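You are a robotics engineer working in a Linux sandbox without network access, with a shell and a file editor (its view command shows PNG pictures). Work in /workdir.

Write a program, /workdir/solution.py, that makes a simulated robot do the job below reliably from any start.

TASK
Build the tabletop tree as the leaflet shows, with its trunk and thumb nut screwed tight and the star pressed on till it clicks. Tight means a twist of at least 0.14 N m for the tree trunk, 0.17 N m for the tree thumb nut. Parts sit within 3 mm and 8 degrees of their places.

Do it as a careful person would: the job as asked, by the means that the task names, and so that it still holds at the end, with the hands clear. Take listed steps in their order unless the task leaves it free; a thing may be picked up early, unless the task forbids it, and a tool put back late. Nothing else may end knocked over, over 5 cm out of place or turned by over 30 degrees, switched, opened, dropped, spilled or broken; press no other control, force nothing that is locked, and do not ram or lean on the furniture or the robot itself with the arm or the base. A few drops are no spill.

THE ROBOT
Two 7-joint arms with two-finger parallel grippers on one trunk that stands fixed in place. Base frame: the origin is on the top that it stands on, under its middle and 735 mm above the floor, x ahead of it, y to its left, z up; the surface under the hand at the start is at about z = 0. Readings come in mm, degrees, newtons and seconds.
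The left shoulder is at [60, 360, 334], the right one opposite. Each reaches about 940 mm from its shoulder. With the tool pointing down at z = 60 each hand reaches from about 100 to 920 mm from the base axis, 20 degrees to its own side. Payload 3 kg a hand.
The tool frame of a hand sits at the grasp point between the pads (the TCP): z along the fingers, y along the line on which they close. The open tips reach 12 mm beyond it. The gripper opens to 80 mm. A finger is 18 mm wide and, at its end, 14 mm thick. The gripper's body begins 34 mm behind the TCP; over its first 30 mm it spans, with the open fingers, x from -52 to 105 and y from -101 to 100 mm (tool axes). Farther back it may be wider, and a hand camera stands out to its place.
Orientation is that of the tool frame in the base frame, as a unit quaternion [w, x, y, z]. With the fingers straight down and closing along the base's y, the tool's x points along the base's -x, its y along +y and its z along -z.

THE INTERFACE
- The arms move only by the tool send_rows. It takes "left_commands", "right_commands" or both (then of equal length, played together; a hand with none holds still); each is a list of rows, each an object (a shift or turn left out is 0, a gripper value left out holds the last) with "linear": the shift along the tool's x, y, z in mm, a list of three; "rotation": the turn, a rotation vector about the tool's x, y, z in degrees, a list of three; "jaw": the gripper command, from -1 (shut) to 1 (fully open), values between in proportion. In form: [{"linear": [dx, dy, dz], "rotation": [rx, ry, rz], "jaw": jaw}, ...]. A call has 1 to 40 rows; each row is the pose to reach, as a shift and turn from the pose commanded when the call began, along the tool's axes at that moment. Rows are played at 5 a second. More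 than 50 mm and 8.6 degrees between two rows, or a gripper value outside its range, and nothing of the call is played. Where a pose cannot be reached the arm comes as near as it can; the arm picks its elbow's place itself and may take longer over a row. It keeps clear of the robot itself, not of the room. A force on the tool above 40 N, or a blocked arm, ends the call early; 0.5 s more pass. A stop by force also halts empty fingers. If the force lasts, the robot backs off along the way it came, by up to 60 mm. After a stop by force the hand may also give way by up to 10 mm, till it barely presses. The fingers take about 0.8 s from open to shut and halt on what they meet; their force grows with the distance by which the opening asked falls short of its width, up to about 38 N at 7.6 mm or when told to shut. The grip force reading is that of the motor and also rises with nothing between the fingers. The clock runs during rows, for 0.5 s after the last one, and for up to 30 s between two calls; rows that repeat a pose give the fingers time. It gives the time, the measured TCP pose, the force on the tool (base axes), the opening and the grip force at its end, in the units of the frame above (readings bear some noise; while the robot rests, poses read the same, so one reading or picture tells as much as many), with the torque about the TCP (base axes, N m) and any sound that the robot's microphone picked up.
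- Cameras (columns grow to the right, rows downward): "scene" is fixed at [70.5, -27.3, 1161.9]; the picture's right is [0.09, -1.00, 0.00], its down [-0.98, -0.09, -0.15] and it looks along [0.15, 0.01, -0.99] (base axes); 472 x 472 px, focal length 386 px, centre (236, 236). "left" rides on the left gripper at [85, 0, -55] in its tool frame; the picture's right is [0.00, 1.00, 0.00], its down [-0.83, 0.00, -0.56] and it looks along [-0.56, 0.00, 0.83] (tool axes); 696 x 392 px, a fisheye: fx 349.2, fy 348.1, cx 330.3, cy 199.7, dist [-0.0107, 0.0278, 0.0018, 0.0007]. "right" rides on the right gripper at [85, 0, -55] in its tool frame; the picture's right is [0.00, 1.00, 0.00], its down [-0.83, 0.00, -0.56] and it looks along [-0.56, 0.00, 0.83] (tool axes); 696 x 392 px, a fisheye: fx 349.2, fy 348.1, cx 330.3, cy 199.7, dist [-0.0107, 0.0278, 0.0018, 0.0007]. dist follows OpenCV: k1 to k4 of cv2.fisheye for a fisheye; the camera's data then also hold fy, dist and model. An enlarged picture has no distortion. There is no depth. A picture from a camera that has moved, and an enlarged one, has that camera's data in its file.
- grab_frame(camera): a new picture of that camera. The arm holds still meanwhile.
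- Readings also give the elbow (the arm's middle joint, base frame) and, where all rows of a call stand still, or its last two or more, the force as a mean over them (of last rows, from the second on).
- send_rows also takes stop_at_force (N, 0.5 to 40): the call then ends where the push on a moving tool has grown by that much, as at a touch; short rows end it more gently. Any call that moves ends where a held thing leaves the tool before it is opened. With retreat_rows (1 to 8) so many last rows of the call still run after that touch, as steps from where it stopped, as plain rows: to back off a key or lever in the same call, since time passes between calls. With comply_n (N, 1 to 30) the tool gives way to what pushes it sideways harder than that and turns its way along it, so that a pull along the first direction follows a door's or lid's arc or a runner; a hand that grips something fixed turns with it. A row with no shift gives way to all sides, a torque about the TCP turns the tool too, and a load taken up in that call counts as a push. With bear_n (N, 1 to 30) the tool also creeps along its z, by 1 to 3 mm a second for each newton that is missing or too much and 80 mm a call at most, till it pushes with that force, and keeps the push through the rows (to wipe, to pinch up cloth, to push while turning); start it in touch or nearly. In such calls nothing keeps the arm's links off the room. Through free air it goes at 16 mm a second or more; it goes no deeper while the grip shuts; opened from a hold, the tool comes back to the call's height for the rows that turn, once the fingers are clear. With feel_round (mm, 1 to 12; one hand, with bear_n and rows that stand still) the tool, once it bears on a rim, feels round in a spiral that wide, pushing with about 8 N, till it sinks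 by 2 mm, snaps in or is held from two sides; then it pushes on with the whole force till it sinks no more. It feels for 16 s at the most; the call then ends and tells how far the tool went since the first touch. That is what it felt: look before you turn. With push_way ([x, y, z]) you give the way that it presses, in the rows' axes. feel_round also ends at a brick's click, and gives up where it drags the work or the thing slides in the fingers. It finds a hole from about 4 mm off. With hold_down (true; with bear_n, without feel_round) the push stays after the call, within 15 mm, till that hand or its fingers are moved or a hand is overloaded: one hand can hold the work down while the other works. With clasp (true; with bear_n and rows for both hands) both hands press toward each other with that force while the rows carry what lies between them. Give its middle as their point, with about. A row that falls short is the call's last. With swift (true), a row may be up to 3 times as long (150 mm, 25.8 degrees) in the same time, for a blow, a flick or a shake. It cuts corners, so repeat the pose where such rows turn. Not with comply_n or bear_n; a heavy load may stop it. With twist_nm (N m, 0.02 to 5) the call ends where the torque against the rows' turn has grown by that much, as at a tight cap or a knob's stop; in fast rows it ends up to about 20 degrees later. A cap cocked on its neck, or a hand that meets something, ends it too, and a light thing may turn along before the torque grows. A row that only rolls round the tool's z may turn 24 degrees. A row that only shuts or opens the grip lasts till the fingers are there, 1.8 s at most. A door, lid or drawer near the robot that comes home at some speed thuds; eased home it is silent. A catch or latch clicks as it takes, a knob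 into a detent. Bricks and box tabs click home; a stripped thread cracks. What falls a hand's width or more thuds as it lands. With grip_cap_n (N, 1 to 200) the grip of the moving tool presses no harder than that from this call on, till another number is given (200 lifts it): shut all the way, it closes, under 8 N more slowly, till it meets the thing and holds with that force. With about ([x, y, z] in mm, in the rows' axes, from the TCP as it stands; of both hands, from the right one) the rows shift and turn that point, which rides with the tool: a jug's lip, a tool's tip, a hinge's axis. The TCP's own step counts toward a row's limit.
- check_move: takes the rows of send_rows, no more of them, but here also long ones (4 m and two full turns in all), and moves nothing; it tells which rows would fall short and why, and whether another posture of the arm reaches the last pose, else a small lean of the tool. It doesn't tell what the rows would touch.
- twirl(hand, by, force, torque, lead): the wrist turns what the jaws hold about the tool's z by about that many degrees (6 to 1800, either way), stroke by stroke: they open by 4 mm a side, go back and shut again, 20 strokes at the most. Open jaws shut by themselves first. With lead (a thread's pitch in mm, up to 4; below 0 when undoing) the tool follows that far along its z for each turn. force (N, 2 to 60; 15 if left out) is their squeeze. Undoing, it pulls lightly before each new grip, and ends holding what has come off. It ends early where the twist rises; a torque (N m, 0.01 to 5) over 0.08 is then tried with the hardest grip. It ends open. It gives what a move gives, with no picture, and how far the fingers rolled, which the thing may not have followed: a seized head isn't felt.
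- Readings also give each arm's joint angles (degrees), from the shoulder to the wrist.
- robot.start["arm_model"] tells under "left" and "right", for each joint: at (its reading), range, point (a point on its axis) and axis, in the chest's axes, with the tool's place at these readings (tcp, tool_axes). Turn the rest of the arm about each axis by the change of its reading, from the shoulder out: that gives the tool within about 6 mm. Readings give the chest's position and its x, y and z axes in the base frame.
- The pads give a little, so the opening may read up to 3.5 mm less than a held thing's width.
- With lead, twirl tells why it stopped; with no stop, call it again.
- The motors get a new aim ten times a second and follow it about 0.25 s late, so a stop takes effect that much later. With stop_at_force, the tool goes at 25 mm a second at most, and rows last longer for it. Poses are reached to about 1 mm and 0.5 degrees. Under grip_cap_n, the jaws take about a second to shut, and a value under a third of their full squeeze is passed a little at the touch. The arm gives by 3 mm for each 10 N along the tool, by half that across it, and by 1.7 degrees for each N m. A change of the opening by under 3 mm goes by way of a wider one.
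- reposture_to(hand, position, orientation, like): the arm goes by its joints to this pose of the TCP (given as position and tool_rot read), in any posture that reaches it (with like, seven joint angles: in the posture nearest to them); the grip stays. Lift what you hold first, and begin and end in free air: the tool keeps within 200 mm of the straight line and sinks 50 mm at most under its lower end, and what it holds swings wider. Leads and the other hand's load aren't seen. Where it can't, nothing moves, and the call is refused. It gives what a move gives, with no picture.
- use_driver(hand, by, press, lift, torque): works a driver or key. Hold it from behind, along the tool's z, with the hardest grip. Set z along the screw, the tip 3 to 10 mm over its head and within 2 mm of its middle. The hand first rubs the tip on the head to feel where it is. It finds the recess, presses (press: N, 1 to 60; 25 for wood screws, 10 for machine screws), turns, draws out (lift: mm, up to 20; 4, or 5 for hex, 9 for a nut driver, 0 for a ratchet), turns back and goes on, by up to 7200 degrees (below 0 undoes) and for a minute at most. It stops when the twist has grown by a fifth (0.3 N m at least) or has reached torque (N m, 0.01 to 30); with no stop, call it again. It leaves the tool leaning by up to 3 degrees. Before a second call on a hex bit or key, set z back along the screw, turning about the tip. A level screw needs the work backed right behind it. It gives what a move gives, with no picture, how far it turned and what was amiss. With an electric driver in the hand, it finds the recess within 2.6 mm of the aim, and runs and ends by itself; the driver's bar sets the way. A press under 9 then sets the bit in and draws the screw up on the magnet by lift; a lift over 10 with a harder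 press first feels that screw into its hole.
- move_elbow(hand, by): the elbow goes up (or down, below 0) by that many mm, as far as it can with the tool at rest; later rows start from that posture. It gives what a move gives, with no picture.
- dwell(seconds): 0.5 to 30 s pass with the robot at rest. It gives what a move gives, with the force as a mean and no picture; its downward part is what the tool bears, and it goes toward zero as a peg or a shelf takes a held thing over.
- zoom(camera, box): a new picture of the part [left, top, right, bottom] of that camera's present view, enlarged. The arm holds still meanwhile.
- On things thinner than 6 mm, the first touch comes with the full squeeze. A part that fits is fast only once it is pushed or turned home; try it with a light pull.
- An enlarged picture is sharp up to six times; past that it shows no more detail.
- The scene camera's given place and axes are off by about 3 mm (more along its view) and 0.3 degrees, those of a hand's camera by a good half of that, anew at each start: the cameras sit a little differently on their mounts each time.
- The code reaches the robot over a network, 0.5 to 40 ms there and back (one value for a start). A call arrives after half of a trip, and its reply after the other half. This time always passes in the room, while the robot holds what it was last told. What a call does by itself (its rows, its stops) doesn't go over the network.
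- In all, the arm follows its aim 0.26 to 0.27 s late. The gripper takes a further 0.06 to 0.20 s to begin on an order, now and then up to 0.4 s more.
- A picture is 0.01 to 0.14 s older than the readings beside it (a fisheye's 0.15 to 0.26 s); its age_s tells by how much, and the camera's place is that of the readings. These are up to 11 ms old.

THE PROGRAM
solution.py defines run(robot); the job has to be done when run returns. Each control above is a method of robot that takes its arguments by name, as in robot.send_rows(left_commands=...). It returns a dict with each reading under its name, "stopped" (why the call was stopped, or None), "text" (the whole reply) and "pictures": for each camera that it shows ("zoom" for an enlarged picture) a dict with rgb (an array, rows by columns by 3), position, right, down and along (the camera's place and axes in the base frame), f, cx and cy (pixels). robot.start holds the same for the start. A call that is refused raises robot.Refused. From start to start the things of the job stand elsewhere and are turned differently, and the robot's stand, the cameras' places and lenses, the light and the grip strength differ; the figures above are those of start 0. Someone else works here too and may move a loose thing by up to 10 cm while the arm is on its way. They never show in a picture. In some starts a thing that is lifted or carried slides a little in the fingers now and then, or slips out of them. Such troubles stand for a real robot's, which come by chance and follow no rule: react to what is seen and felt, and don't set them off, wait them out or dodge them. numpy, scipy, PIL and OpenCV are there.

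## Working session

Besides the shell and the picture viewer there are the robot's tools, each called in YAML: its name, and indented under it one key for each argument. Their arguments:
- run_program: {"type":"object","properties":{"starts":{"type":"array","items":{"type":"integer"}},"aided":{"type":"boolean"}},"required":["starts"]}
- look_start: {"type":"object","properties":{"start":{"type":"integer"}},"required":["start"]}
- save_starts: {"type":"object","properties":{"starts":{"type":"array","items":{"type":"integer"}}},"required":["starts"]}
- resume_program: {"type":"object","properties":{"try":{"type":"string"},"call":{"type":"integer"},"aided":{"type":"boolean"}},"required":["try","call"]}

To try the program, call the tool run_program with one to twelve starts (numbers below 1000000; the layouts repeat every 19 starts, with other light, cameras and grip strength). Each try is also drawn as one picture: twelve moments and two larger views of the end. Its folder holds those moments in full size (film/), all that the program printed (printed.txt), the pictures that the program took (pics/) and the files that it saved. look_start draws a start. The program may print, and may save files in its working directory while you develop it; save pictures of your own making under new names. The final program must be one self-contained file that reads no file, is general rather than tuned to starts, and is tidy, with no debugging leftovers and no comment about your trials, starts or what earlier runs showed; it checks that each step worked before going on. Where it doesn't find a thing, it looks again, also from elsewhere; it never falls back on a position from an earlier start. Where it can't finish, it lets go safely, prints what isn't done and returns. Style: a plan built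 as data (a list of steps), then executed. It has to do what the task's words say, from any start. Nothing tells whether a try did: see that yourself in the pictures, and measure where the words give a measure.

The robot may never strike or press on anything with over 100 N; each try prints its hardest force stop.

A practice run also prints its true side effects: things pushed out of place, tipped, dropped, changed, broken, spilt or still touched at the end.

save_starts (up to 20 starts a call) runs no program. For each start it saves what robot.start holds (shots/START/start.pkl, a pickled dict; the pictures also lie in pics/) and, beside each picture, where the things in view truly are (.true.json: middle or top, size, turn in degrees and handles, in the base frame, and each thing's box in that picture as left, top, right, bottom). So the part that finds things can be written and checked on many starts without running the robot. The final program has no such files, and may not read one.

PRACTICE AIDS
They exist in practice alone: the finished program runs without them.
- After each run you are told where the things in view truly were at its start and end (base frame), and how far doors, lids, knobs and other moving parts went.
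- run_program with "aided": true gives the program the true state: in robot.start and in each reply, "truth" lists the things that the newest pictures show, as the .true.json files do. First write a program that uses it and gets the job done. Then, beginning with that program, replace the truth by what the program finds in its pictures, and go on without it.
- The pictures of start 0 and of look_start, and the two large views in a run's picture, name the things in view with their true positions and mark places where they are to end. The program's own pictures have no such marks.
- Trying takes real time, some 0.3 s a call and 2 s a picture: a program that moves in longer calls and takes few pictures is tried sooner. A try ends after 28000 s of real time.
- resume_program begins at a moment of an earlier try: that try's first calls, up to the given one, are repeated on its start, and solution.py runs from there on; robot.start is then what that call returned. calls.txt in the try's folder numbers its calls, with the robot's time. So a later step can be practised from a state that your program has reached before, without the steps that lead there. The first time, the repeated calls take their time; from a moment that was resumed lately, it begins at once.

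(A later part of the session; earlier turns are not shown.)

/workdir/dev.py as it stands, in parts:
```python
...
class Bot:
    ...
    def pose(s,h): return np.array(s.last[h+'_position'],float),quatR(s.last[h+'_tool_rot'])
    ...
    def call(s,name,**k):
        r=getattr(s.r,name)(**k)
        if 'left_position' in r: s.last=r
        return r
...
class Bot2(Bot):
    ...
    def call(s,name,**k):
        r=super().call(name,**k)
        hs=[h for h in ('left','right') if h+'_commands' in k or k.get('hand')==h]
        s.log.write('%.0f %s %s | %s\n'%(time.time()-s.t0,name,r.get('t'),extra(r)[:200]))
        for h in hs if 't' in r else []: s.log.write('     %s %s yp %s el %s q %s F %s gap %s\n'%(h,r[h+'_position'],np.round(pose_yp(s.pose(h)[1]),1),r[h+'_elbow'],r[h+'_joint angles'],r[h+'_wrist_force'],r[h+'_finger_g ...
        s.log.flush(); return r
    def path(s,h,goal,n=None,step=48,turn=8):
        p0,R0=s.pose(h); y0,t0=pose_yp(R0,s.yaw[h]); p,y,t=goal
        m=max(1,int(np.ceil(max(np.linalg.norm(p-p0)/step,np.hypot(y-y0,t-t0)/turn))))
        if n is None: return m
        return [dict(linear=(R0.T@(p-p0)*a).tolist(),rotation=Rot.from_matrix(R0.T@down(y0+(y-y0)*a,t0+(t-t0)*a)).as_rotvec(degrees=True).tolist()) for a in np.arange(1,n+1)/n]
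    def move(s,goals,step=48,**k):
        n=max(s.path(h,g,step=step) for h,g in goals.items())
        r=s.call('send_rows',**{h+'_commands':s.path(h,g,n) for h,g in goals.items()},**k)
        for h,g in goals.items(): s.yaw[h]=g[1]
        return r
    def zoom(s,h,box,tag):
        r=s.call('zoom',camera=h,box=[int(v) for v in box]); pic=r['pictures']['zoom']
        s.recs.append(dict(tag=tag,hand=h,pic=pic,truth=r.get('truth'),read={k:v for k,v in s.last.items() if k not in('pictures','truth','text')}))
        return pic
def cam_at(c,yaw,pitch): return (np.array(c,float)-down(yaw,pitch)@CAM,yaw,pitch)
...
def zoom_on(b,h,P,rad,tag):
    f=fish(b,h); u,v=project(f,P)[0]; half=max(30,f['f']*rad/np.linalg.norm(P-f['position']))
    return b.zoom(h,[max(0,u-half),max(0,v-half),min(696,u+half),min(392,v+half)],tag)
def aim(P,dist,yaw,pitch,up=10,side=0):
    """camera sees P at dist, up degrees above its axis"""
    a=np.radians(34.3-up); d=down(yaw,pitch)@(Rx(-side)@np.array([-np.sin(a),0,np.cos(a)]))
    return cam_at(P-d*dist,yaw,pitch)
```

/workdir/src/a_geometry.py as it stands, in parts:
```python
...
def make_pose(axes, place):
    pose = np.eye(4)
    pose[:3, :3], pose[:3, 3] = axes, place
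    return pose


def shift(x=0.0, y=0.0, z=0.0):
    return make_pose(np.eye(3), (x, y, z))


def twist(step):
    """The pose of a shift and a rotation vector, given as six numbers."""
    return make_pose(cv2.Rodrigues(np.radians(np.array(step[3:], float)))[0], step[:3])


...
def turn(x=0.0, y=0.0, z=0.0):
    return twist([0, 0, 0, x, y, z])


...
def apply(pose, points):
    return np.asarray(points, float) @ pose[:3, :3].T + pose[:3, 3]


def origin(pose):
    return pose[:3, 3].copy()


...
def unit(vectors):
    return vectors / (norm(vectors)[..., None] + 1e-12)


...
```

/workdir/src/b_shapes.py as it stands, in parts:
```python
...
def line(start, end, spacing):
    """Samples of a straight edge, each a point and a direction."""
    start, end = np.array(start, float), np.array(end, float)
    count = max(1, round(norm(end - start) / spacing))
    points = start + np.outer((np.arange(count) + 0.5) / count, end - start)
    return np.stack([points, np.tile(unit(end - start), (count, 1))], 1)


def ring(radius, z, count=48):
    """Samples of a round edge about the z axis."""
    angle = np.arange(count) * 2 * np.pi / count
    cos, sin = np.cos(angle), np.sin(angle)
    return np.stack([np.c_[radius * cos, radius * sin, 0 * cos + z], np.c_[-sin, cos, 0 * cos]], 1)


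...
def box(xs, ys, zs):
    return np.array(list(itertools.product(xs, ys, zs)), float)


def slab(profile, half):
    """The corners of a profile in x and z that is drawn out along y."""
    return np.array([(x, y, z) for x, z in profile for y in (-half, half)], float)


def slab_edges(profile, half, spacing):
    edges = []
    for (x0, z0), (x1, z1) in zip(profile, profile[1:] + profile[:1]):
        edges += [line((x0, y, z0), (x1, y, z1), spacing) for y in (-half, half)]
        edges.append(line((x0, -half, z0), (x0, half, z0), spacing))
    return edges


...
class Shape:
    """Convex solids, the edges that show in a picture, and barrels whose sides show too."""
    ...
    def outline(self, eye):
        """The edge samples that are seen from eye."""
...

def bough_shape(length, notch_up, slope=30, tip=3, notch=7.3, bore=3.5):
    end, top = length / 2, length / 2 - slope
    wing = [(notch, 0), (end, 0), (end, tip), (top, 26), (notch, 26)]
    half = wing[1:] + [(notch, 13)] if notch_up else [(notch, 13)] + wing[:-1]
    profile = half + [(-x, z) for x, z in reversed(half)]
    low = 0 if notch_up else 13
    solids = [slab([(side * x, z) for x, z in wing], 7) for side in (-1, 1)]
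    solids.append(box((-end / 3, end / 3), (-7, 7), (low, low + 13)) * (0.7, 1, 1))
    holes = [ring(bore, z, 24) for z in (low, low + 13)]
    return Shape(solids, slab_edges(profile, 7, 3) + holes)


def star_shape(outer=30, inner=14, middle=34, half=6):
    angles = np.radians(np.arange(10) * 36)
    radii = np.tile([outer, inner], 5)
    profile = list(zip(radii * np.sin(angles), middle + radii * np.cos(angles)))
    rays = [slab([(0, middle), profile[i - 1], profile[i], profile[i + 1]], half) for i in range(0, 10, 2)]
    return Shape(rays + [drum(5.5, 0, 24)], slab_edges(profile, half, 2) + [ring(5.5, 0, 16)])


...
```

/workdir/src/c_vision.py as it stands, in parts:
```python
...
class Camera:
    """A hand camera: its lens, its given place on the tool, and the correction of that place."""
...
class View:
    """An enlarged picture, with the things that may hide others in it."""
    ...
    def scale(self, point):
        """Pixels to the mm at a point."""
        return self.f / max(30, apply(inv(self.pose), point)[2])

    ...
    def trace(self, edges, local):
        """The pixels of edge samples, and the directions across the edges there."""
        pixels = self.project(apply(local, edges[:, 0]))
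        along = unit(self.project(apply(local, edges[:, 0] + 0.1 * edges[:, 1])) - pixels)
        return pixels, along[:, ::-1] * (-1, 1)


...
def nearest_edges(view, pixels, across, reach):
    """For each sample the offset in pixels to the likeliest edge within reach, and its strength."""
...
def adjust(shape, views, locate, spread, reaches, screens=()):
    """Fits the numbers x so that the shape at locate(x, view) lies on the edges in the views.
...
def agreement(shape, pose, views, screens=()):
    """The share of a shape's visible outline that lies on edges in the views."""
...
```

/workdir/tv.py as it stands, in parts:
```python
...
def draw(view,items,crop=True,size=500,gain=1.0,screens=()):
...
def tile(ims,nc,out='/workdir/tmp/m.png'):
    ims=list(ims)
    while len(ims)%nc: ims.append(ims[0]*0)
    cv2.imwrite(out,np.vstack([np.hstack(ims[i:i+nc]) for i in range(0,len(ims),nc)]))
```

View /workdir/tmp/m.png

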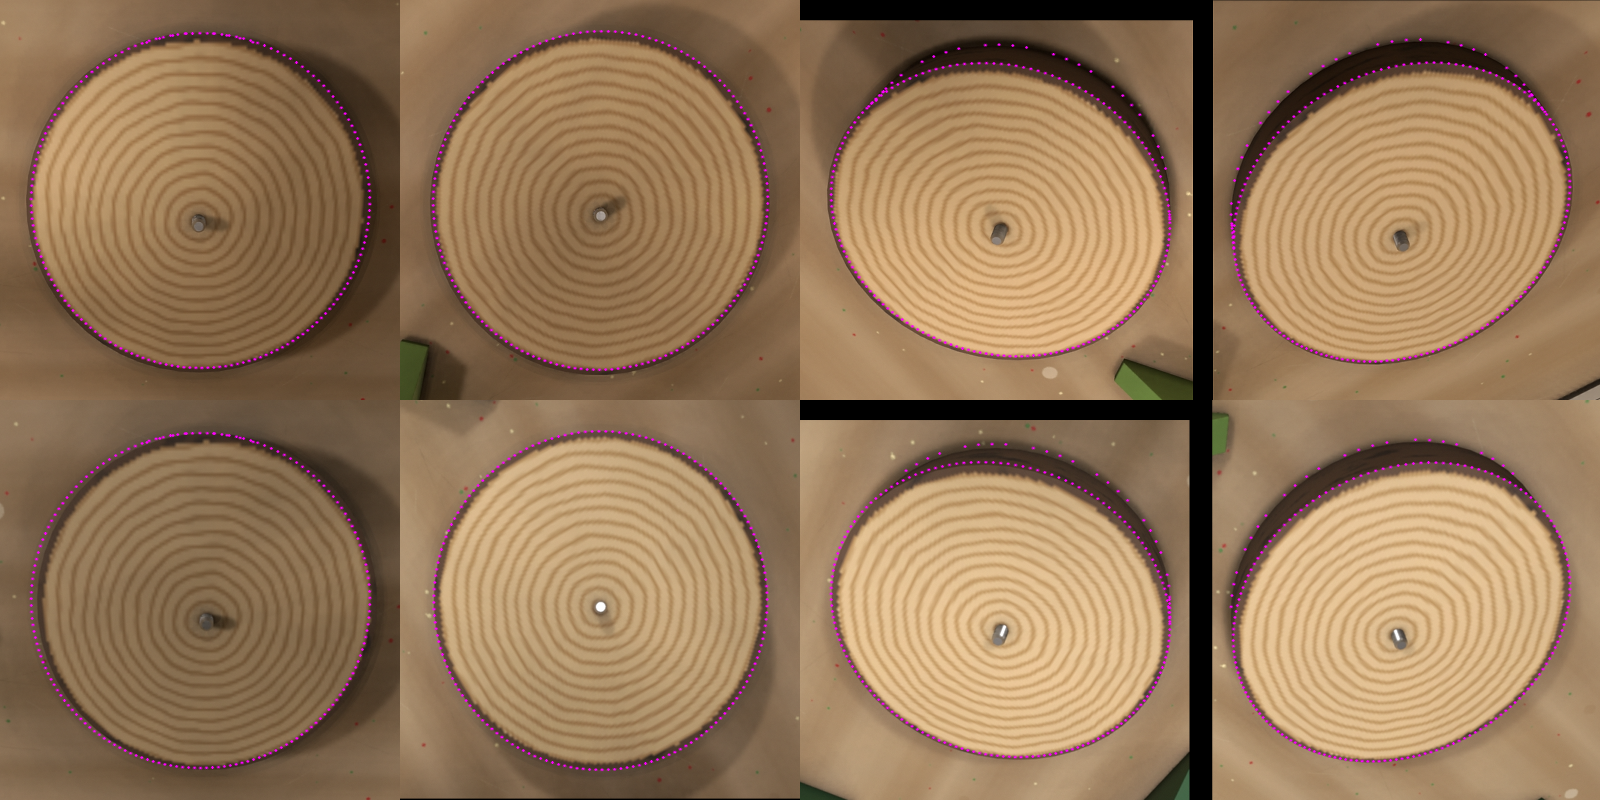

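```bash
cd /workdir
cat > solution.py <<'E'
import sys; sys.path.insert(0,'/workdir')
from dev import *
def run(robot):
    b=Bot2(robot); H=('left','right'); S=dict(left=1,right=-1)
    b.move({h:(b.pose(h)[0]*[1,1,0]+[0,0,400],0,0) for h in H})
    b.move({h:cam_at([250,230*S[h],520],0,24) for h in H})
    def jaws(g): b.call('send_rows',left_commands=[dict(jaw=g/40-1)]*3,right_commands=[dict(jaw=g/40-1)]*3)
    for g,boxes in ((80,([110,262,240,392],[430,262,560,392])),(40,([175,82+0,485,392],)),(14,([255,242,405,392],))):
        jaws(g)
        for h in H:
            for bx in boxes: b.zoom(h,bx,'finger')
    jaws(80)
    P=dict(left=np.array([290,105,22.]),right=np.array([290,-425,22.]))
    for d,yaw,pit,up in ((230,0,25,10),(230,70,10,0),(420,120,25,10),(220,-60,5,20),(420,-20,0,5)):
        b.move({h:aim(P[h],d,-yaw*S[h],pit,up) for h in H}); b.call('dwell',seconds=0.5)
        for h in H: zoom_on(b,h,P[h],85,'bough')
    b.move({h:(np.array([330,300*S[h],330.]),0,0) for h in H})
    for tag,PL,rl,PR,rr,views in (('nut/star',[188,79,14],18,[220,-340,45],42,((170,0,10,10),(200,-70,-10,10))),('bead/short',[228,166,16],18,[216,-429,22],52,((170,0,10,10),(190,-50,-10,10))),('collar/trunk',[557,133,19],34,[490,-290,195],22,((230,0,0,0),(230,40,0,0)))):
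        P=dict(left=np.array(PL,float),right=np.array(PR,float)); R=dict(left=rl,right=rr)
        if tag[0]=='c': b.move({h:(np.array([330,300*S[h],330.]),0,0) for h in H})
        for d,yaw,pit,up in views:
            b.move({h:aim(P[h],d-60*(tag[0]=='c' and h=='right'),yaw*S[h],pit,up) for h in H}); b.call('dwell',seconds=0.5)
            for h in H: zoom_on(b,h,P[h],R[h],tag)
    pickle.dump((b.recs,robot.start),open('recs.pkl','wb'))
E
```

```text
(no output)
```

run_program:
  starts: [0,19,38]

```text
start 0: the program ran to its end; ended at 43 s after 60 calls; force stops 0; side effects: none; picture: runs/015_start0/film.png
truly, at the start (base frame, mm): tree collar middle [557.0, 133.0, 19.0], turned -65.0 degrees; longest dark bough middle [372.0, 149.0, 22.0], turned 86.0 degrees; longest pale bough middle [428.0, -481.0, 22.0], turned -122.0 degrees; wooden bead middle [128.0, 81.0, 7.0], turned -86.0 degrees; long dark bough middle [290.0, 105.0, 22.0], turned -90.0 degrees; long pale bough middle [290.0, -425.0, 22.0], turned -90.0 degrees; wooden bead middle [228.0, 166.0, 16.0], turned -114.0 degrees; short dark bough middle [248.0, -77.0, 22.0], turned 85.0 degrees; short pale bough middle [396.0, -320.0, 22.0], turned -54.0 degrees; wooden bead middle [189.0, -135.0, 16.0], turned 143.0 degrees; shortest dark bough middle [434.0, 9.0, 22.0], turned -179.0 degrees; shortest pale bough middle [216.0, -429.0, 22.0], turned 77.0 degrees; tree trunk middle [490.0, -290.0, 108.0], turned -90.0 degrees; tree thumb nut middle [188.0, 79.0, 14.0], turned 27.0 degrees; tree star middle [220.0, -340.0, 45.0], turned -90.0 degrees; leaflet middle [634.0, -160.0, 142.0], turned -90.0 degrees
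truly, at the end (base frame, mm): tree collar middle [557.0, 133.0, 19.0], turned -65.0 degrees; longest dark bough middle [372.0, 149.0, 22.0], turned 86.0 degrees; longest pale bough middle [428.0, -481.0, 22.0], turned -122.0 degrees; wooden bead middle [128.0, 81.0, 7.0], turned -86.0 degrees; long dark bough middle [290.0, 105.0, 22.0], turned -90.0 degrees; long pale bough middle [290.0, -425.0, 22.0], turned -90.0 degrees; wooden bead middle [228.0, 166.0, 16.0], turned -114.0 degrees; short dark bough middle [248.0, -77.0, 22.0], turned 85.0 degrees; short pale bough middle [396.0, -320.0, 22.0], turned -54.0 degrees; wooden bead middle [189.0, -135.0, 16.0], turned 143.0 degrees; shortest dark bough middle [434.0, 9.0, 22.0], turned -179.0 degrees; shortest pale bough middle [216.0, -429.0, 22.0], turned 77.0 degrees; tree trunk middle [490.0, -290.0, 108.0], turned -90.0 degrees; tree thumb nut middle [188.0, 79.0, 14.0], turned 27.0 degrees; tree star middle [220.0, -340.0, 45.0], turned -90.0 degrees; leaflet middle [634.0, -160.0, 142.0], turned -90.0 degrees

start 19: the program ran to its end; ended at 44 s after 60 calls; force stops 0; side effects: none; picture: runs/015_start19/film.png
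truly, at the start (base frame, mm): tree collar middle [557.0, 133.0, 19.0], turned -65.0 degrees; longest dark bough middle [372.0, 149.0, 22.0], turned 86.0 degrees; longest pale bough middle [428.0, -481.0, 22.0], turned -122.0 degrees; wooden bead middle [128.0, 81.0, 7.0], turned -86.0 degrees; long dark bough middle [290.0, 105.0, 22.0], turned -90.0 degrees; long pale bough middle [290.0, -425.0, 22.0], turned -90.0 degrees; wooden bead middle [228.0, 166.0, 16.0], turned -114.0 degrees; short dark bough middle [248.0, -77.0, 22.0], turned 85.0 degrees; short pale bough middle [396.0, -320.0, 22.0], turned -54.0 degrees; wooden bead middle [189.0, -135.0, 16.0], turned 143.0 degrees; shortest dark bough middle [434.0, 9.0, 22.0], turned -179.0 degrees; shortest pale bough middle [216.0, -429.0, 22.0], turned 77.0 degrees; tree trunk middle [490.0, -290.0, 108.0], turned -90.0 degrees; tree thumb nut middle [188.0, 79.0, 14.0], turned 27.0 degrees; tree star middle [220.0, -340.0, 45.0], turned -90.0 degrees; thin jute mesh roll middle [588.0, 420.0, 31.0], turned 0.0 degrees
truly, at the end (base frame, mm): tree collar middle [557.0, 133.0, 19.0], turned -65.0 degrees; longest dark bough middle [372.0, 149.0, 22.0], turned 86.0 degrees; longest pale bough middle [428.0, -481.0, 22.0], turned -122.0 degrees; wooden bead middle [128.0, 81.0, 7.0], turned -86.0 degrees; long dark bough middle [290.0, 105.0, 22.0], turned -90.0 degrees; long pale bough middle [290.0, -425.0, 22.0], turned -90.0 degrees; wooden bead middle [228.0, 166.0, 16.0], turned -114.0 degrees; short dark bough middle [248.0, -77.0, 22.0], turned 85.0 degrees; short pale bough middle [396.0, -320.0, 22.0], turned -54.0 degrees; wooden bead middle [189.0, -135.0, 16.0], turned 143.0 degrees;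 shortest dark bough middle [434.0, 9.0, 22.0], turned -179.0 degrees; shortest pale bough middle [216.0, -429.0, 22.0], turned 77.0 degrees; tree trunk middle [490.0, -290.0, 108.0], turned -90.0 degrees; tree thumb nut middle [188.0, 79.0, 14.0], turned 27.0 degrees; tree star middle [220.0, -340.0, 45.0], turned -90.0 degrees; leaflet middle [634.0, -160.0, 142.0], turned -90.0 degrees

start 38: the program ran to its end; ended at 44 s after 60 calls; force stops 0; side effects: none; picture: runs/015_start38/film.png
truly, at the start (base frame, mm): tree collar middle [557.0, 133.0, 19.0], turned -65.0 degrees; longest dark bough middle [372.0, 149.0, 22.0], turned 86.0 degrees; longest pale bough middle [428.0, -481.0, 22.0], turned -122.0 degrees; wooden bead middle [128.0, 81.0, 7.0], turned -86.0 degrees; long dark bough middle [290.0, 105.0, 22.0], turned -90.0 degrees; long pale bough middle [290.0, -425.0, 22.0], turned -90.0 degrees; wooden bead middle [228.0, 166.0, 16.0], turned -114.0 degrees; short dark bough middle [248.0, -77.0, 22.0], turned 85.0 degrees; short pale bough middle [396.0, -320.0, 22.0], turned -54.0 degrees; wooden bead middle [189.0, -135.0, 16.0], turned 143.0 degrees; shortest dark bough middle [434.0, 9.0, 22.0], turned -179.0 degrees; shortest pale bough middle [216.0, -429.0, 22.0], turned 77.0 degrees; tree trunk middle [490.0, -290.0, 108.0], turned -90.0 degrees; tree thumb nut middle [188.0, 79.0, 14.0], turned 27.0 degrees; tree star middle [220.0, -340.0, 45.0], turned -90.0 degrees; leaflet middle [634.0, -160.0, 142.0], turned -90.0 degrees
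truly, at the end (base frame, mm): tree collar middle [557.0, 133.0, 19.0], turned -65.0 degrees; longest dark bough middle [372.0, 149.0, 22.0], turned 86.0 degrees; longest pale bough middle [428.0, -481.0, 22.0], turned -122.0 degrees; wooden bead middle [128.0, 81.0, 7.0], turned -86.0 degrees; long dark bough middle [290.0, 105.0, 22.0], turned -90.0 degrees; long pale bough middle [290.0, -425.0, 22.0], turned -90.0 degrees; wooden bead middle [228.0, 166.0, 16.0], turned -114.0 degrees; short dark bough middle [248.0, -77.0, 22.0], turned 85.0 degrees; short pale bough middle [396.0, -320.0, 22.0], turned -54.0 degrees; wooden bead middle [189.0, -135.0, 16.0], turned 143.0 degrees; shortest dark bough middle [434.0, 9.0, 22.0], turned -179.0 degrees; shortest pale bough middle [216.0, -429.0, 22.0], turned 77.0 degrees; tree trunk middle [490.0, -290.0, 108.0], turned -90.0 degrees; tree thumb nut middle [188.0, 79.0, 14.0], turned 27.0 degrees; tree star middle [220.0, -340.0, 45.0], turned -90.0 degrees; leaflet middle [634.0, -160.0, 142.0], turned -90.0 degrees
```

```bash
cd /workdir && python - <<'E'
import pickle,numpy as np,cv2
rows=[]
for s in (0,19):
    recs,st=pickle.load(open(f'runs/015_start{s}/recs.pkl','rb'))
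    print({k:v for k,v in st['pictures']['left'].items() if k!='rgb'},st['left_position'])
    ims=[cv2.resize(np.clip(r['pic']['rgb']*1.5,0,255).astype(np.uint8),(450,450),interpolation=cv2.INTER_AREA) for r in recs if r['tag']=='finger' and r['hand']==('left' if s==0 else 'right')]
    rows+= [np.hstack(ims)]
cv2.imwrite('tmp/m.png',np.vstack(rows)[:,:,::-1])
E
```

```text
{'position': array([528.1, 219.6, 384.8]), 'right': array([4.e-04, 1.e+00, 7.e-04]), 'down': array([ 8.258e-01, -8.000e-04,  5.639e-01]), 'along': array([ 5.639e-01,  3.000e-04, -8.258e-01]), 'f': 349.2, 'cx': 330.3, 'cy': 199.7, 'fy': 348.1, 'dist': array([-0.0107,  0.0278,  0.0018,  0.0007]), 'model': 'fisheye', 'age_s': 0.176} [612.9, 219.7, 329.4]
{'position': array([555.2, 267.2, 338.6]), 'right': array([2.e-04, 1.e+00, 0.e+00]), 'down': array([ 8.267e-01, -1.000e-04,  5.626e-01]), 'along': array([ 5.626e-01, -1.000e-04, -8.267e-01]), 'f': 349.2, 'cx': 330.3, 'cy': 199.7, 'fy': 348.1, 'dist': array([-0.0107,  0.0278,  0.0018,  0.0007]), 'model': 'fisheye', 'age_s': 0.19} [640.4, 266.9, 282.9]
```

View /workdir/tmp/m.png

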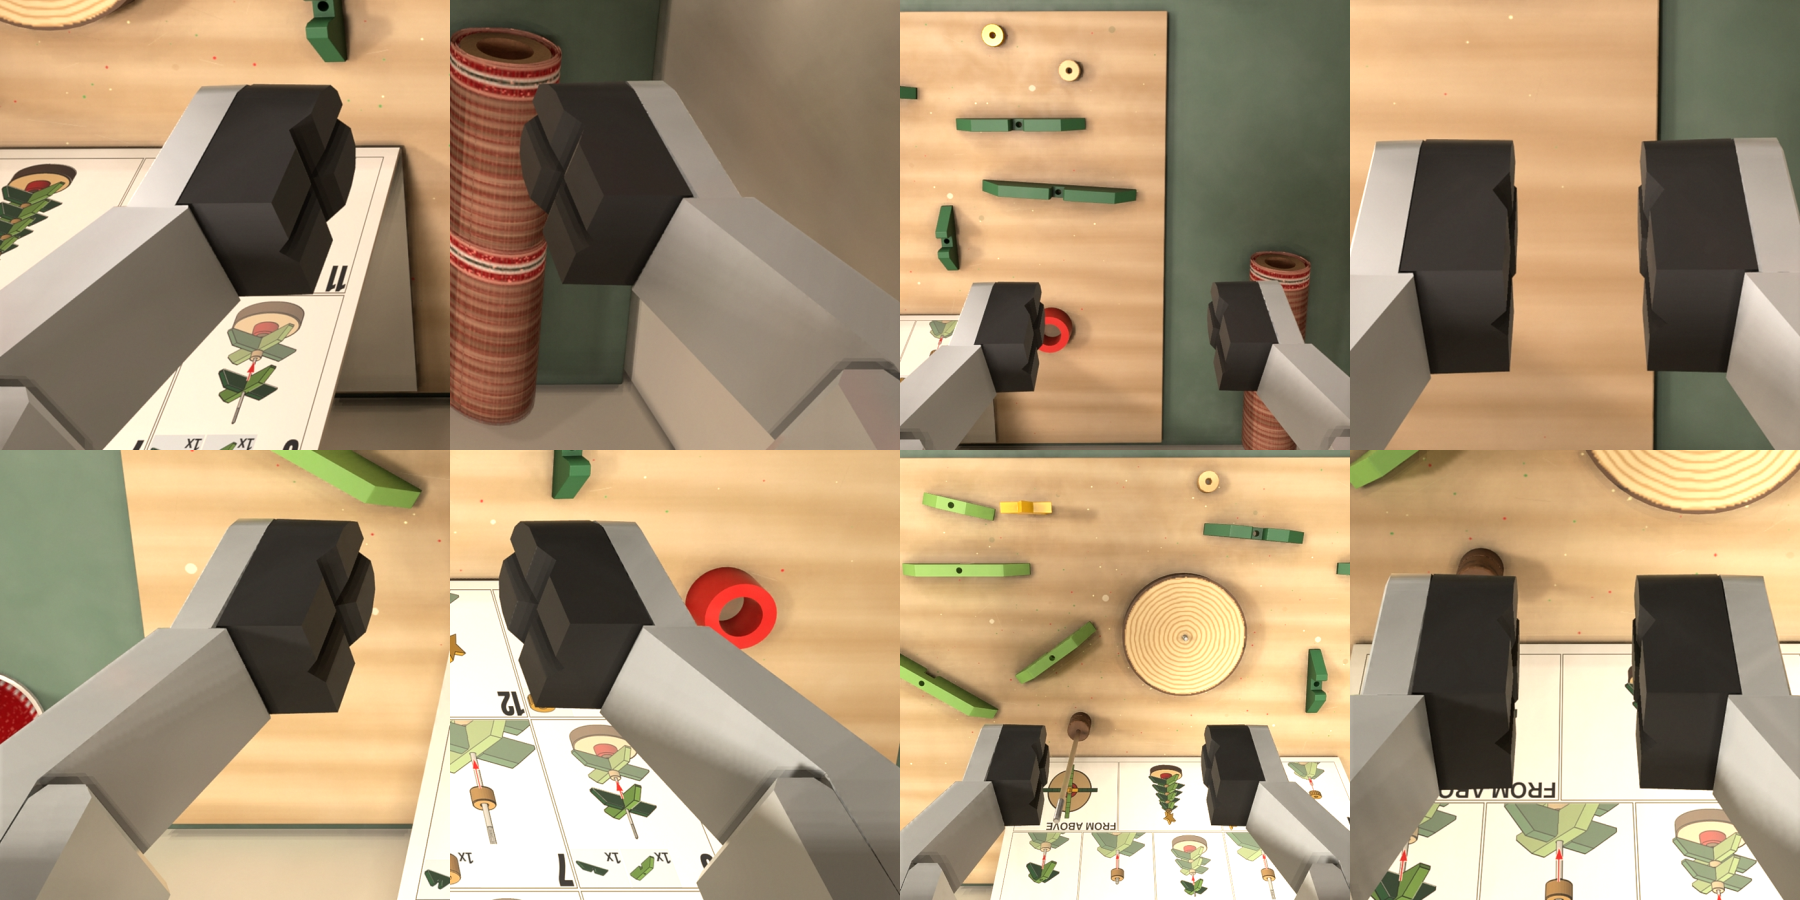

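```bash
cd /workdir && cat > tmp/cal2.py <<'E'
exec(open('/workdir/tv.py').read())
ims=[]; FIX={}
def camsof(st): return {h:Camera(st['pictures'][h],make_pose(np.array(st['arm_model'][h]['tool_axes']).T,st[h+'_position'])) for h in ('left','right')}
for s in (0,19,38):
    recs,st=pickle.load(open(f'runs/015_start{s}/recs.pkl','rb')); C=camsof(st)
    for h,P0,sh in (('left',shift(290,105,9)@turn(z=-90),bough_shape(155,True)),('right',shift(290,-425,9)@turn(z=-90),bough_shape(155,False))):
        V=[View(r['pic'],C[h]) for r in recs if r['tag']=='bough' and r['hand']==h]
        t=time.time()
        def locate(x,v): return v.pose@inv(twist(x[6:]))@inv(v.pose)@P0@twist(x[:6])
        x=adjust(sh,V,locate,[2,2,2,.3,.3,1,2,2,2,.3,.3,.3],[4,3,2,1.5,1,1,.7])
        C[h].fix=twist(x[6:]); P=P0@twist(x[:6]); FIX[s,h]=x[6:]
        print(s,h,x,'%.2f'%agreement(sh,P,V),'%.2fs'%(time.time()-t))
        if s==0: ims+=[draw(v,[(sh,P)],size=800,gain=1.5) for v in V[1:4:2]]
pickle.dump(FIX,open('tmp/fix.pkl','wb'))
tile(ims,2)
E
python tmp/cal2.py
```

```text
0 left [-0.04  0.94  1.52  0.12  0.05  0.2  -0.6   2.03  2.21  0.4   0.36 -0.07] 0.82 0.85s
0 right [-0.2  -0.07 -0.02  0.28  0.08 -0.19  0.01  1.6   0.06  0.34 -0.14 -0.01] 0.85 0.70s
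19 left [-0.1   0.07  0.76  0.13 -0.06  0.11  0.13  0.52 -1.64 -0.12  0.24 -0.25] 0.79 0.54s
19 right [ 0.15  1.   -1.04 -0.04  0.06  0.08 -0.49  1.05 -3.66  0.27  0.16 -0.15] 0.85 0.60s
38 left [ 0.24 -0.59  0.86  0.11 -0.07 -0.03  0.37  1.58  2.99  0.1  -0.04  0.11] 0.81 0.56s
38 right [-0.8  -0.36 -0.03  0.04  0.13  0.3   1.73  0.06 -3.51 -0.18  0.21 -0.14] 0.83 0.60s
```

View /workdir/tmp/m.png

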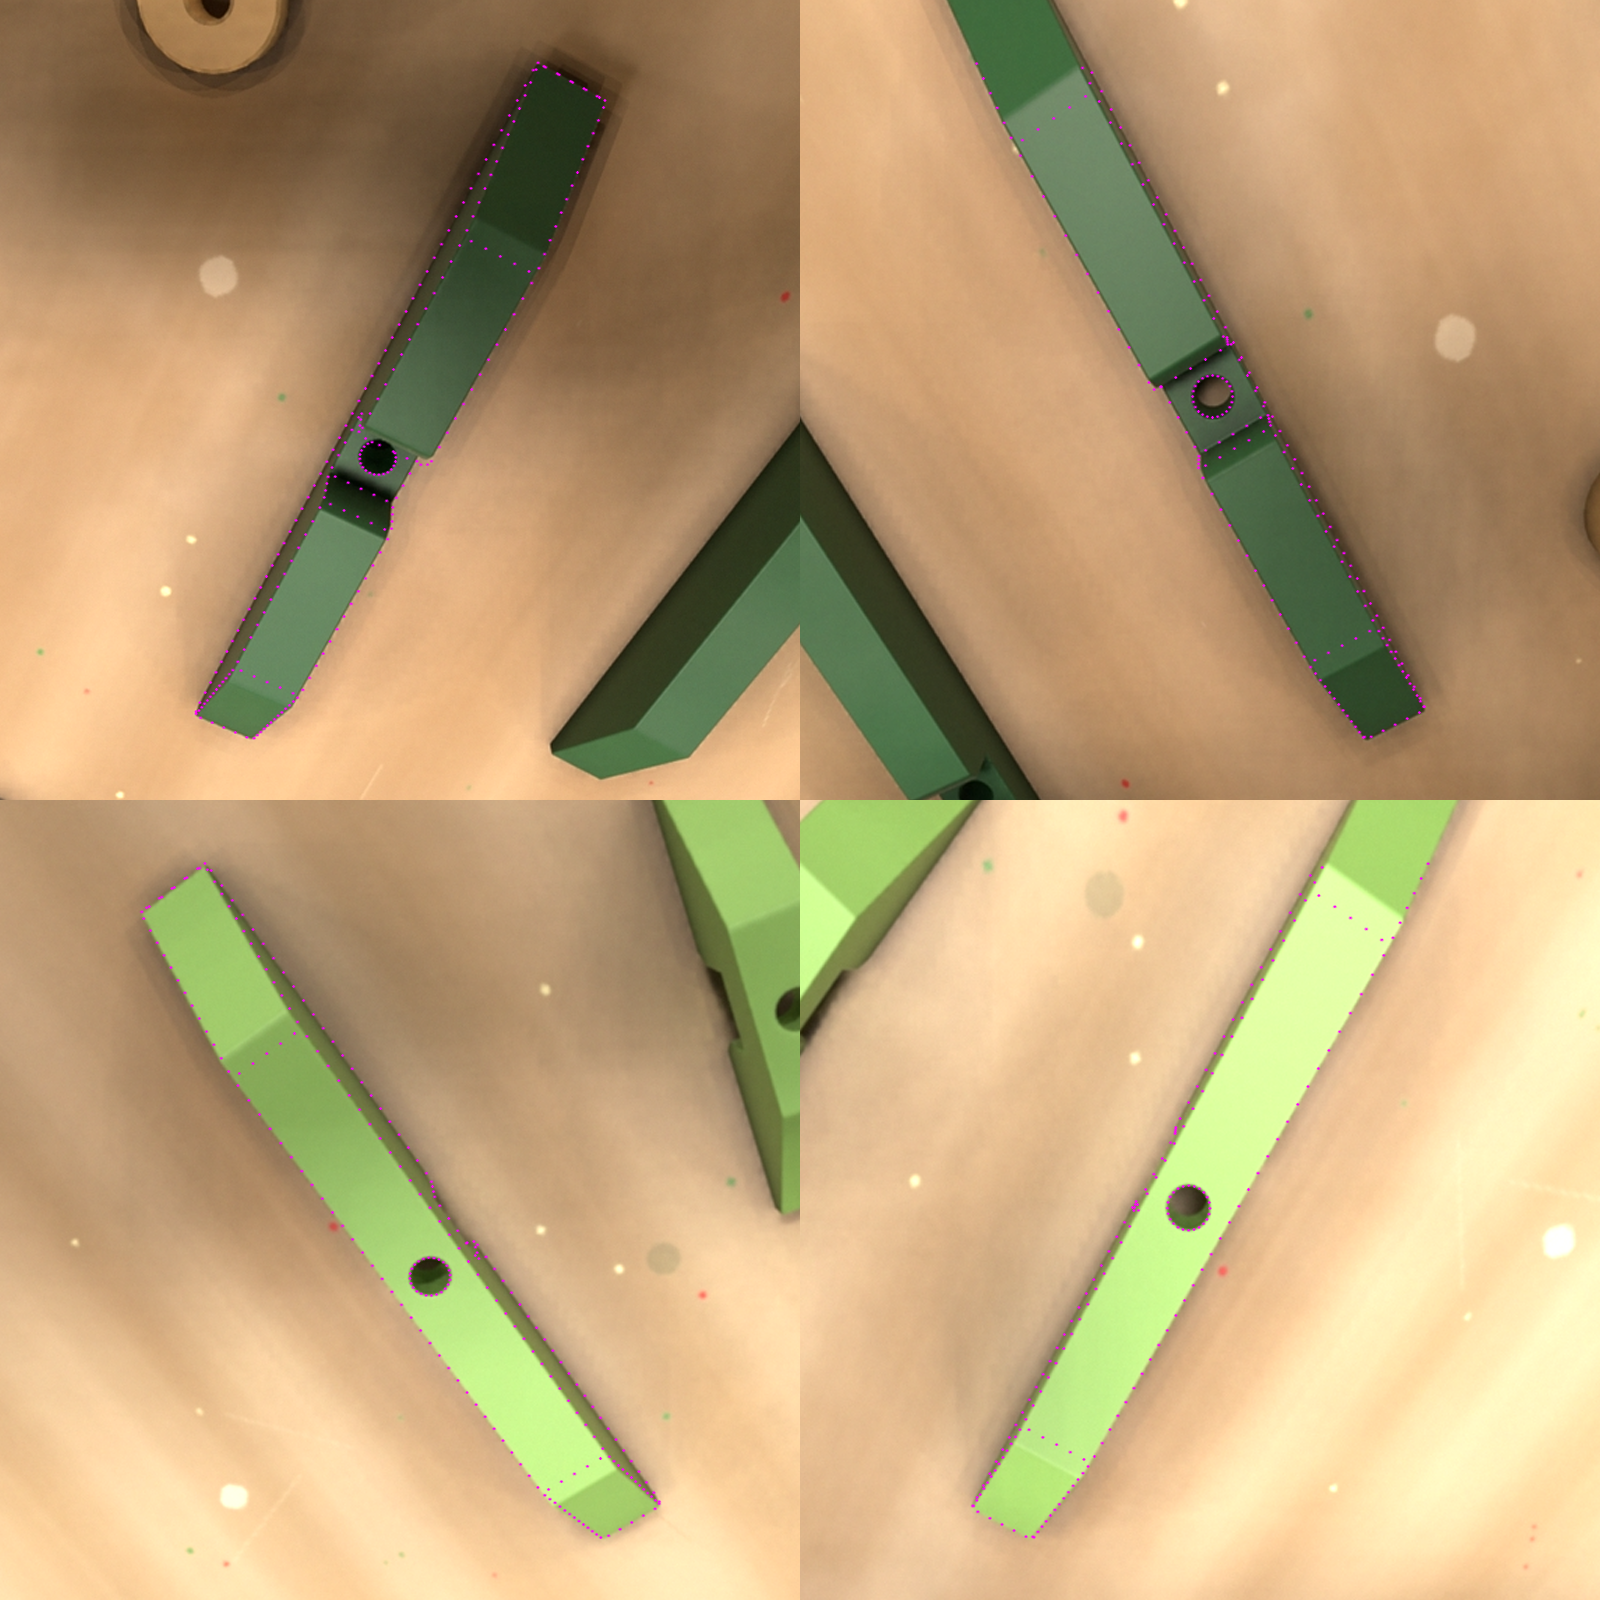

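```bash
cd /workdir && python - <<'E'
import re
s=open('src/b_shapes.py').read()
a=s.index('def bough_shape'); b=s.index('def star_shape')
s=s[:a]+'''def bough_shape(length, notch_up, slope=26, tip=3, notch=7.3, bore=3.5, cham=2, floor=13):
    end, top = length / 2, length / 2 - slope
    if notch_up:
        half = [(end, 0), (end, tip), (top, 26), (notch + cham, 26), (notch, 26 - cham), (notch, floor)]
    else:
        half = [(notch, 26 - floor), (notch, cham), (notch + cham, 0), (end, 0), (end, tip), (top, 26)]
    profile = half + [(-x, z) for x, z in reversed(half)]
    web = (0, floor) if notch_up else (26 - floor, 26)
    wing = half + [(notch, 0 if notch_up else 26)]
    solids = [slab([(side * x, z) for x, z in wing], 7) for side in (-1, 1)] + [box((-12, 12), (-7, 7), web)]
    return Shape(solids, slab_edges(profile, 7, 3) + [ring(bore, z, 24) for z in web])


'''+s[b:]
open('src/b_shapes.py','w').write(s)
E
cat >> tv.py <<'E'
def camsof(st): return {h:Camera(st['pictures'][h],make_pose(np.array(st['arm_model'][h]['tool_axes']).T,st[h+'_position'])) for h in ('left','right')}
def sharp(sh,P,V,slack=0.25):
    hits=[]
    for v in V:
        e=v.outline(sh,P)
        if not len(e): continue
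        k=v.scale(apply(P,e[:,0].mean(0))); miss,st=nearest_edges(v,*v.trace(e,inv(v.pose)@P),max(3,k*1.0))
        hits.extend(st*np.exp(-.5*(miss/k/slack)**2))
    return np.mean(hits)
E
cat > tmp/cal3.py <<'E'
exec(open('/workdir/tv.py').read())
surface=lambda c,s:c
D=[];FIX={}
for s in (0,19,38):
    recs,st=pickle.load(open(f'runs/015_start{s}/recs.pkl','rb')); C=camsof(st)
    for h,P0,up in (('left',shift(290,105,9)@turn(z=-90),True),('right',shift(290,-425,9)@turn(z=-90),False)):
        sh=bough_shape(155,up)
        V=[View(r['pic'],C[h]) for r in recs if r['tag']=='bough' and r['hand']==h]
        def locate(x,v): return v.pose@inv(twist(x[6:]))@inv(v.pose)@P0@twist(x[:6])
        x=adjust(sh,V,locate,[2,2,2,.05,.05,1,2,2,2,.3,.3,.3],[4,3,2,1.5,1,1,.7,.7,.7])
        C[h].fix=twist(x[6:]); P=P0@twist(x[:6]); FIX[s,h]=x[6:]
        print(s,h,x,'%.2f %.2f'%(agreement(sh,P,V),sharp(sh,P,V)),[round(sharp(sh,P,[v]),2) for v in V]); D.append((up,P,V))
pickle.dump(FIX,open('tmp/fix.pkl','wb'))
for k,vals in dict(slope=(25,25.5,26,26.5,27),tip=(2,2.5,3,3.5,4),notch=(7,7.2,7.4,7.6,7.8),bore=(3.3,3.4,3.5,3.6,3.7,3.8),cham=(1,1.5,2,2.5,3),floor=(12.4,12.7,13,13.3)).items():
    print(k,[(v,round(np.mean([sharp(bough_shape(155,up,**{k:v}),P,V) for up,P,V in D]),3)) for v in vals])
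E
python tmp/cal3.py | sed 's/np.float..//g'
```

```text
0 left [-0.01  0.98  1.46  0.02 -0.    0.34 -0.75  2.28  1.64  0.42  0.41 -0.2 ] 0.87 0.78 [(0.84), (0.78), (0.77), (0.76), (0.75)]
0 right [-0.25 -0.13 -0.11  0.02  0.   -0.28  0.15  1.93 -0.34  0.4  -0.18  0.08] 0.89 0.83 [(0.83), (0.83), (0.82), (0.83), (0.83)]
19 left [-0.04  0.07  0.78  0.02 -0.    0.25 -0.03  0.7  -2.43 -0.11  0.3  -0.38] 0.85 0.74 [(0.8), (0.75), (0.68), (0.76), (0.74)]
19 right [ 0.16  1.02 -1.18 -0.01  0.    0.01 -0.35  1.15 -3.88  0.28  0.12 -0.1 ] 0.90 0.84 [(0.86), (0.84), (0.81), (0.85), (0.86)]
38 left [ 0.36 -0.66  0.68  0.01  0.01 -0.06  0.24  1.75  2.3   0.13 -0.03  0.14] 0.86 0.76 [(0.81), (0.75), (0.75), (0.75), (0.77)]
38 right [-0.83 -0.36 -0.13  0.01  0.    0.22  1.82  0.31 -3.82 -0.13  0.19 -0.09] 0.89 0.83 [(0.82), (0.85), (0.85), (0.8), (0.84)]
slope [(25, (0.764)), (25.5, (0.776)), (26, (0.799)), (26.5, (0.788)), (27, (0.774))]
tip [(2, (0.769)), (2.5, (0.784)), (3, (0.799)), (3.5, (0.802)), (4, (0.794))]
notch [(7, (0.779)), (7.2, (0.793)), (7.4, (0.802)), (7.6, (0.798)), (7.8, (0.787))]
bore [(3.3, (0.77)), (3.4, (0.788)), (3.5, (0.799)), (3.6, (0.8)), (3.7, (0.79)), (3.8, (0.772))]
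cham [(1, (0.785)), (1.5, (0.787)), (2, (0.799)), (2.5, (0.792)), (3, (0.791))]
floor [(12.4, (0.793)), (12.7, (0.798)), (13, (0.799)), (13.3, (0.797))]
```

```bash
cd /workdir && cat > tmp/fing.py <<'E'
exec(open('/workdir/tv.py').read())
FIX=pickle.load(open('tmp/fix.pkl','rb'))
recs,st=pickle.load(open(f'runs/015_start0/recs.pkl','rb')); C=camsof(st); h='left'; C[h].fix=twist(FIX[0,h])
R=[r for r in recs if r['tag']=='finger' and r['hand']==h]
def ray(v,px,axis,val):
    T=inv(v.tool)@v.pose; d=T[:3,:3]@np.r_[(np.array(px)*696/450-v.centre)/v.f,1]; o=origin(T); return o+d*(val-o[axis])/d[axis]
v=View(R[3]['pic'],C[h]); print(R[3]['read'][h+'_finger_gap'])
for px in ((72,140),(162,140),(51,271),(160,271),(26,142),(0,245),(293,140),(385,139),(406,270),(427,137),(450,228)): print(px,ray(v,px,0,8.75))
for px in ((79,373),(160,371),(298,370),(376,371)): print(px,ray(v,px,0,-8.75))
v=View(R[0]['pic'],C[h]); print(R[0]['read'][h+'_finger_gap'])
for px in ((248,86),(330,86),(176,204),(272,204),(200,87),(143,193),(112,207),(0,320)): print(px,ray(v,px,0,8.75))
for px in ((238,296),(315,294),(240,301),(92,450)): print(px,ray(v,px,0,-8.75))
E
python tmp/fing.py
```

```text
14.1
(72, 140) [  8.75 -16.1    7.16]
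(162, 140) [ 8.75 -6.74  7.17]
(51, 271) [  8.75 -15.92  -7.79]
(160, 271) [ 8.75 -6.1  -7.79]
(26, 142) [  8.75 -20.83   6.9 ]
(0, 245) [  8.75 -21.05  -5.14]
(293, 140) [8.75 6.92 7.18]
(385, 139) [ 8.75 16.55  7.32]
(406, 270) [ 8.75 16.14 -7.7 ]
(427, 137) [ 8.75 20.99  7.59]
(450, 228) [ 8.75 21.07 -3.35]
(79, 373) [ -8.75 -14.9   -7.74]
(160, 371) [-8.75 -6.72 -7.55]
(298, 370) [-8.75  7.29 -7.47]
(376, 371) [-8.75 15.21 -7.58]
80.0
(248, 86) [  8.75 -47.86   6.81]
(330, 86) [  8.75 -38.49   6.82]
(176, 204) [  8.75 -48.7   -7.98]
(272, 204) [  8.75 -39.21  -7.98]
(200, 87) [  8.75 -53.26   6.66]
(143, 193) [  8.75 -52.61  -6.77]
(112, 207) [  8.75 -54.84  -8.3 ]
(0, 320) [  8.75 -58.53 -19.1 ]
(238, 296) [ -8.75 -47.66  -7.9 ]
(315, 294) [ -8.75 -39.18  -7.69]
(240, 301) [ -8.75 -47.2   -8.45]
(92, 450) [ -8.75 -55.28 -22.58]
```

```bash
cd /workdir && cat > tmp/fing2.py <<'E'
exec(open('/workdir/tv.py').read())
FIX=pickle.load(open('tmp/fix.pkl','rb'))
L=np.array([[(8.75,1.5,7.2),(8.75,8.5,7.2)],[(8.75,9.3,6.5),(8.75,9.0,-7)],[(-8.75,1,-7.65),(-8.75,7,-7.65)],[(8.75,13.85,6),(8.75,14,-4.5)],[(8,8.8,-7.8),(-8,7.9,-7.8)],[(-8.75,7.7,-9.3),(-8.75,12,-16.8)]])
class Fake(Shape):
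    def __init__(s,e): s.edges=e; s.planes=[]; s.barrels=(); s.middle=np.zeros(3)
def shape(L,gap): return Fake(np.vstack([line(*((l+(0,gap/2,0))*(1,side,1)),0.5) for l in L for side in (-1,1)]))
D=[]
for s in (0,19,38):
    recs,st=pickle.load(open(f'runs/015_start{s}/recs.pkl','rb')); C=camsof(st)
    for h in C: D.append((s,h,C[h],[(View(r['pic'],C[h]),r['read'][h+'_finger_gap']) for r in recs if r['tag']=='finger' and r['hand']==h]))
def cal(C,VG,L,which):
    C.fix=np.eye(4); V=[VG[i][0] for i in which]; sh=shape(L,VG[which[0]][1])
    x=adjust(sh,V,lambda x,v: v.pose@inv(twist(x))@inv(v.pose)@v.tool,[2,2,2,.1,.1,.3],[4,3,2,1,.6,.4,.3]); C.fix=twist(x); return x
def attcp(C,x,p=(0,0,0)):  # where a point truly at p is seen by the uncorrected camera
    return apply(C.mount@inv(twist(x))@inv(C.mount),p)-p
for it in range(4):
    dd=[]
    for s,h,C,VG in D:
        x=cal(C,VG,L,[0,1]); d=attcp(C,x)-attcp(C,FIX[s,h]); dd.append(d)
        if it==3:
            sc=[round(float(sharp(shape(L,g),v.tool,[v],.1)),2) for v,g in VG]; x2=cal(C,VG,L,[2])
            print(s,h,x,'err at tcp',attcp(C,x),'vs bough',d,'gap40',attcp(C,x2)-attcp(C,x),sc,[g for v,g in VG]); C.fix=twist(x)
    if it==3: break
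    m=np.mean(dd,0); print('mean',m)
    for i in range(len(L)):
        t=unit(L[i,1]-L[i,0]); ax={0:2,1:1,2:2,3:1,4:1,5:1}[i]
        best=max(itertools.product(np.arange(-2,3)*.15/(1+it*.7),repeat=2),key=lambda ab:np.mean([sharp(shape((L[i]+np.outer(ab,np.eye(3)[ax]))[None],g),v.tool,[v],.15) for _,_,_,VG in D for v,g in (VG[0],VG[1],VG[3])]))
        L[i]+=np.outer(best,np.eye(3)[ax])
    L+=m*[1,0,1]
print(L.round(2).tolist())
tile([draw(v,[(shape(L,g),v.tool)],size=450,gain=1.5,crop=False) for k in (0,3) for v,g in D[k][3]],4)
E
python tmp/fing2.py
```

```text
mean [0.31 0.04 1.49]
mean [-0.08  0.03  0.06]
mean [-0.08  0.04  0.06]
0 left [0.09 0.48 2.66 0.03 0.02 0.19] err at tcp [ 1.86  0.   -1.98] vs bough [-0.54  0.04 -1.31] gap40 [0.01 0.05 0.11] [0.85, 0.78, 0.65, 0.55] [80.0, 80.0, 40.0, 14.1]
0 right [-0.52  1.78 -0.55  0.03  0.01 -0.16] err at tcp [1.14 0.39 1.42] vs bough [0.12 0.18 0.65] gap40 [ 0.13 -0.03  0.03] [0.86, 0.91, 0.61, 0.52] [80.2, 80.2, 40.0, 14.1]
19 left [ 0.61  0.4  -1.81 -0.04 -0.01 -0.14] err at tcp [-0.65 -0.68  1.78] vs bough [ 0.02  0.04 -0.79] gap40 [-0.11 -0.01  0.19] [0.86, 0.74, 0.62, 0.54] [80.1, 80.1, 40.1, 13.9]
19 right [ 0.14  0.28 -5.81 -0.01 -0.   -0.07] err at tcp [-3.03 -0.18  4.98] vs bough [-1.5  -0.25  1.55] gap40 [-0.18  0.    0.24] [0.9, 0.91, 0.67, 0.55] [79.9, 79.9, 40.1, 14.0]
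38 left [ 0.45  2.13  3.71 -0.   -0.01  0.07] err at tcp [ 3.84 -0.39 -1.88] vs bough [ 1.22 -0.29 -0.77] gap40 [-0.12 -0.05  0.19] [0.88, 0.75, 0.64, 0.62] [79.9, 79.9, 40.0, 13.9]
38 right [ 1.66  1.24 -4.15 -0.03  0.02  0.08] err at tcp [-1.27 -1.63  4.17] vs bough [0.48 0.56 0.64] gap40 [-0.22 -0.03  0.25] [0.89, 0.9, 0.6, 0.56] [80.0, 80.0, 40.2, 14.1]
[[[8.9, 1.5, 8.76], [8.9, 8.5, 8.88]], [[8.9, 9.24, 8.12], [8.9, 9.36, -5.38]], [[-8.6, 1.0, -6.09], [-8.6, 7.0, -6.27]], [[8.9, 14.06, 7.62], [8.9, 14.09, -2.88]], [[8.15, 8.2, -6.18], [-7.85, 8.2, -6.18]], [[-8.6, 8.24, -7.68], [-8.6, 12.06, -15.18]]]
```

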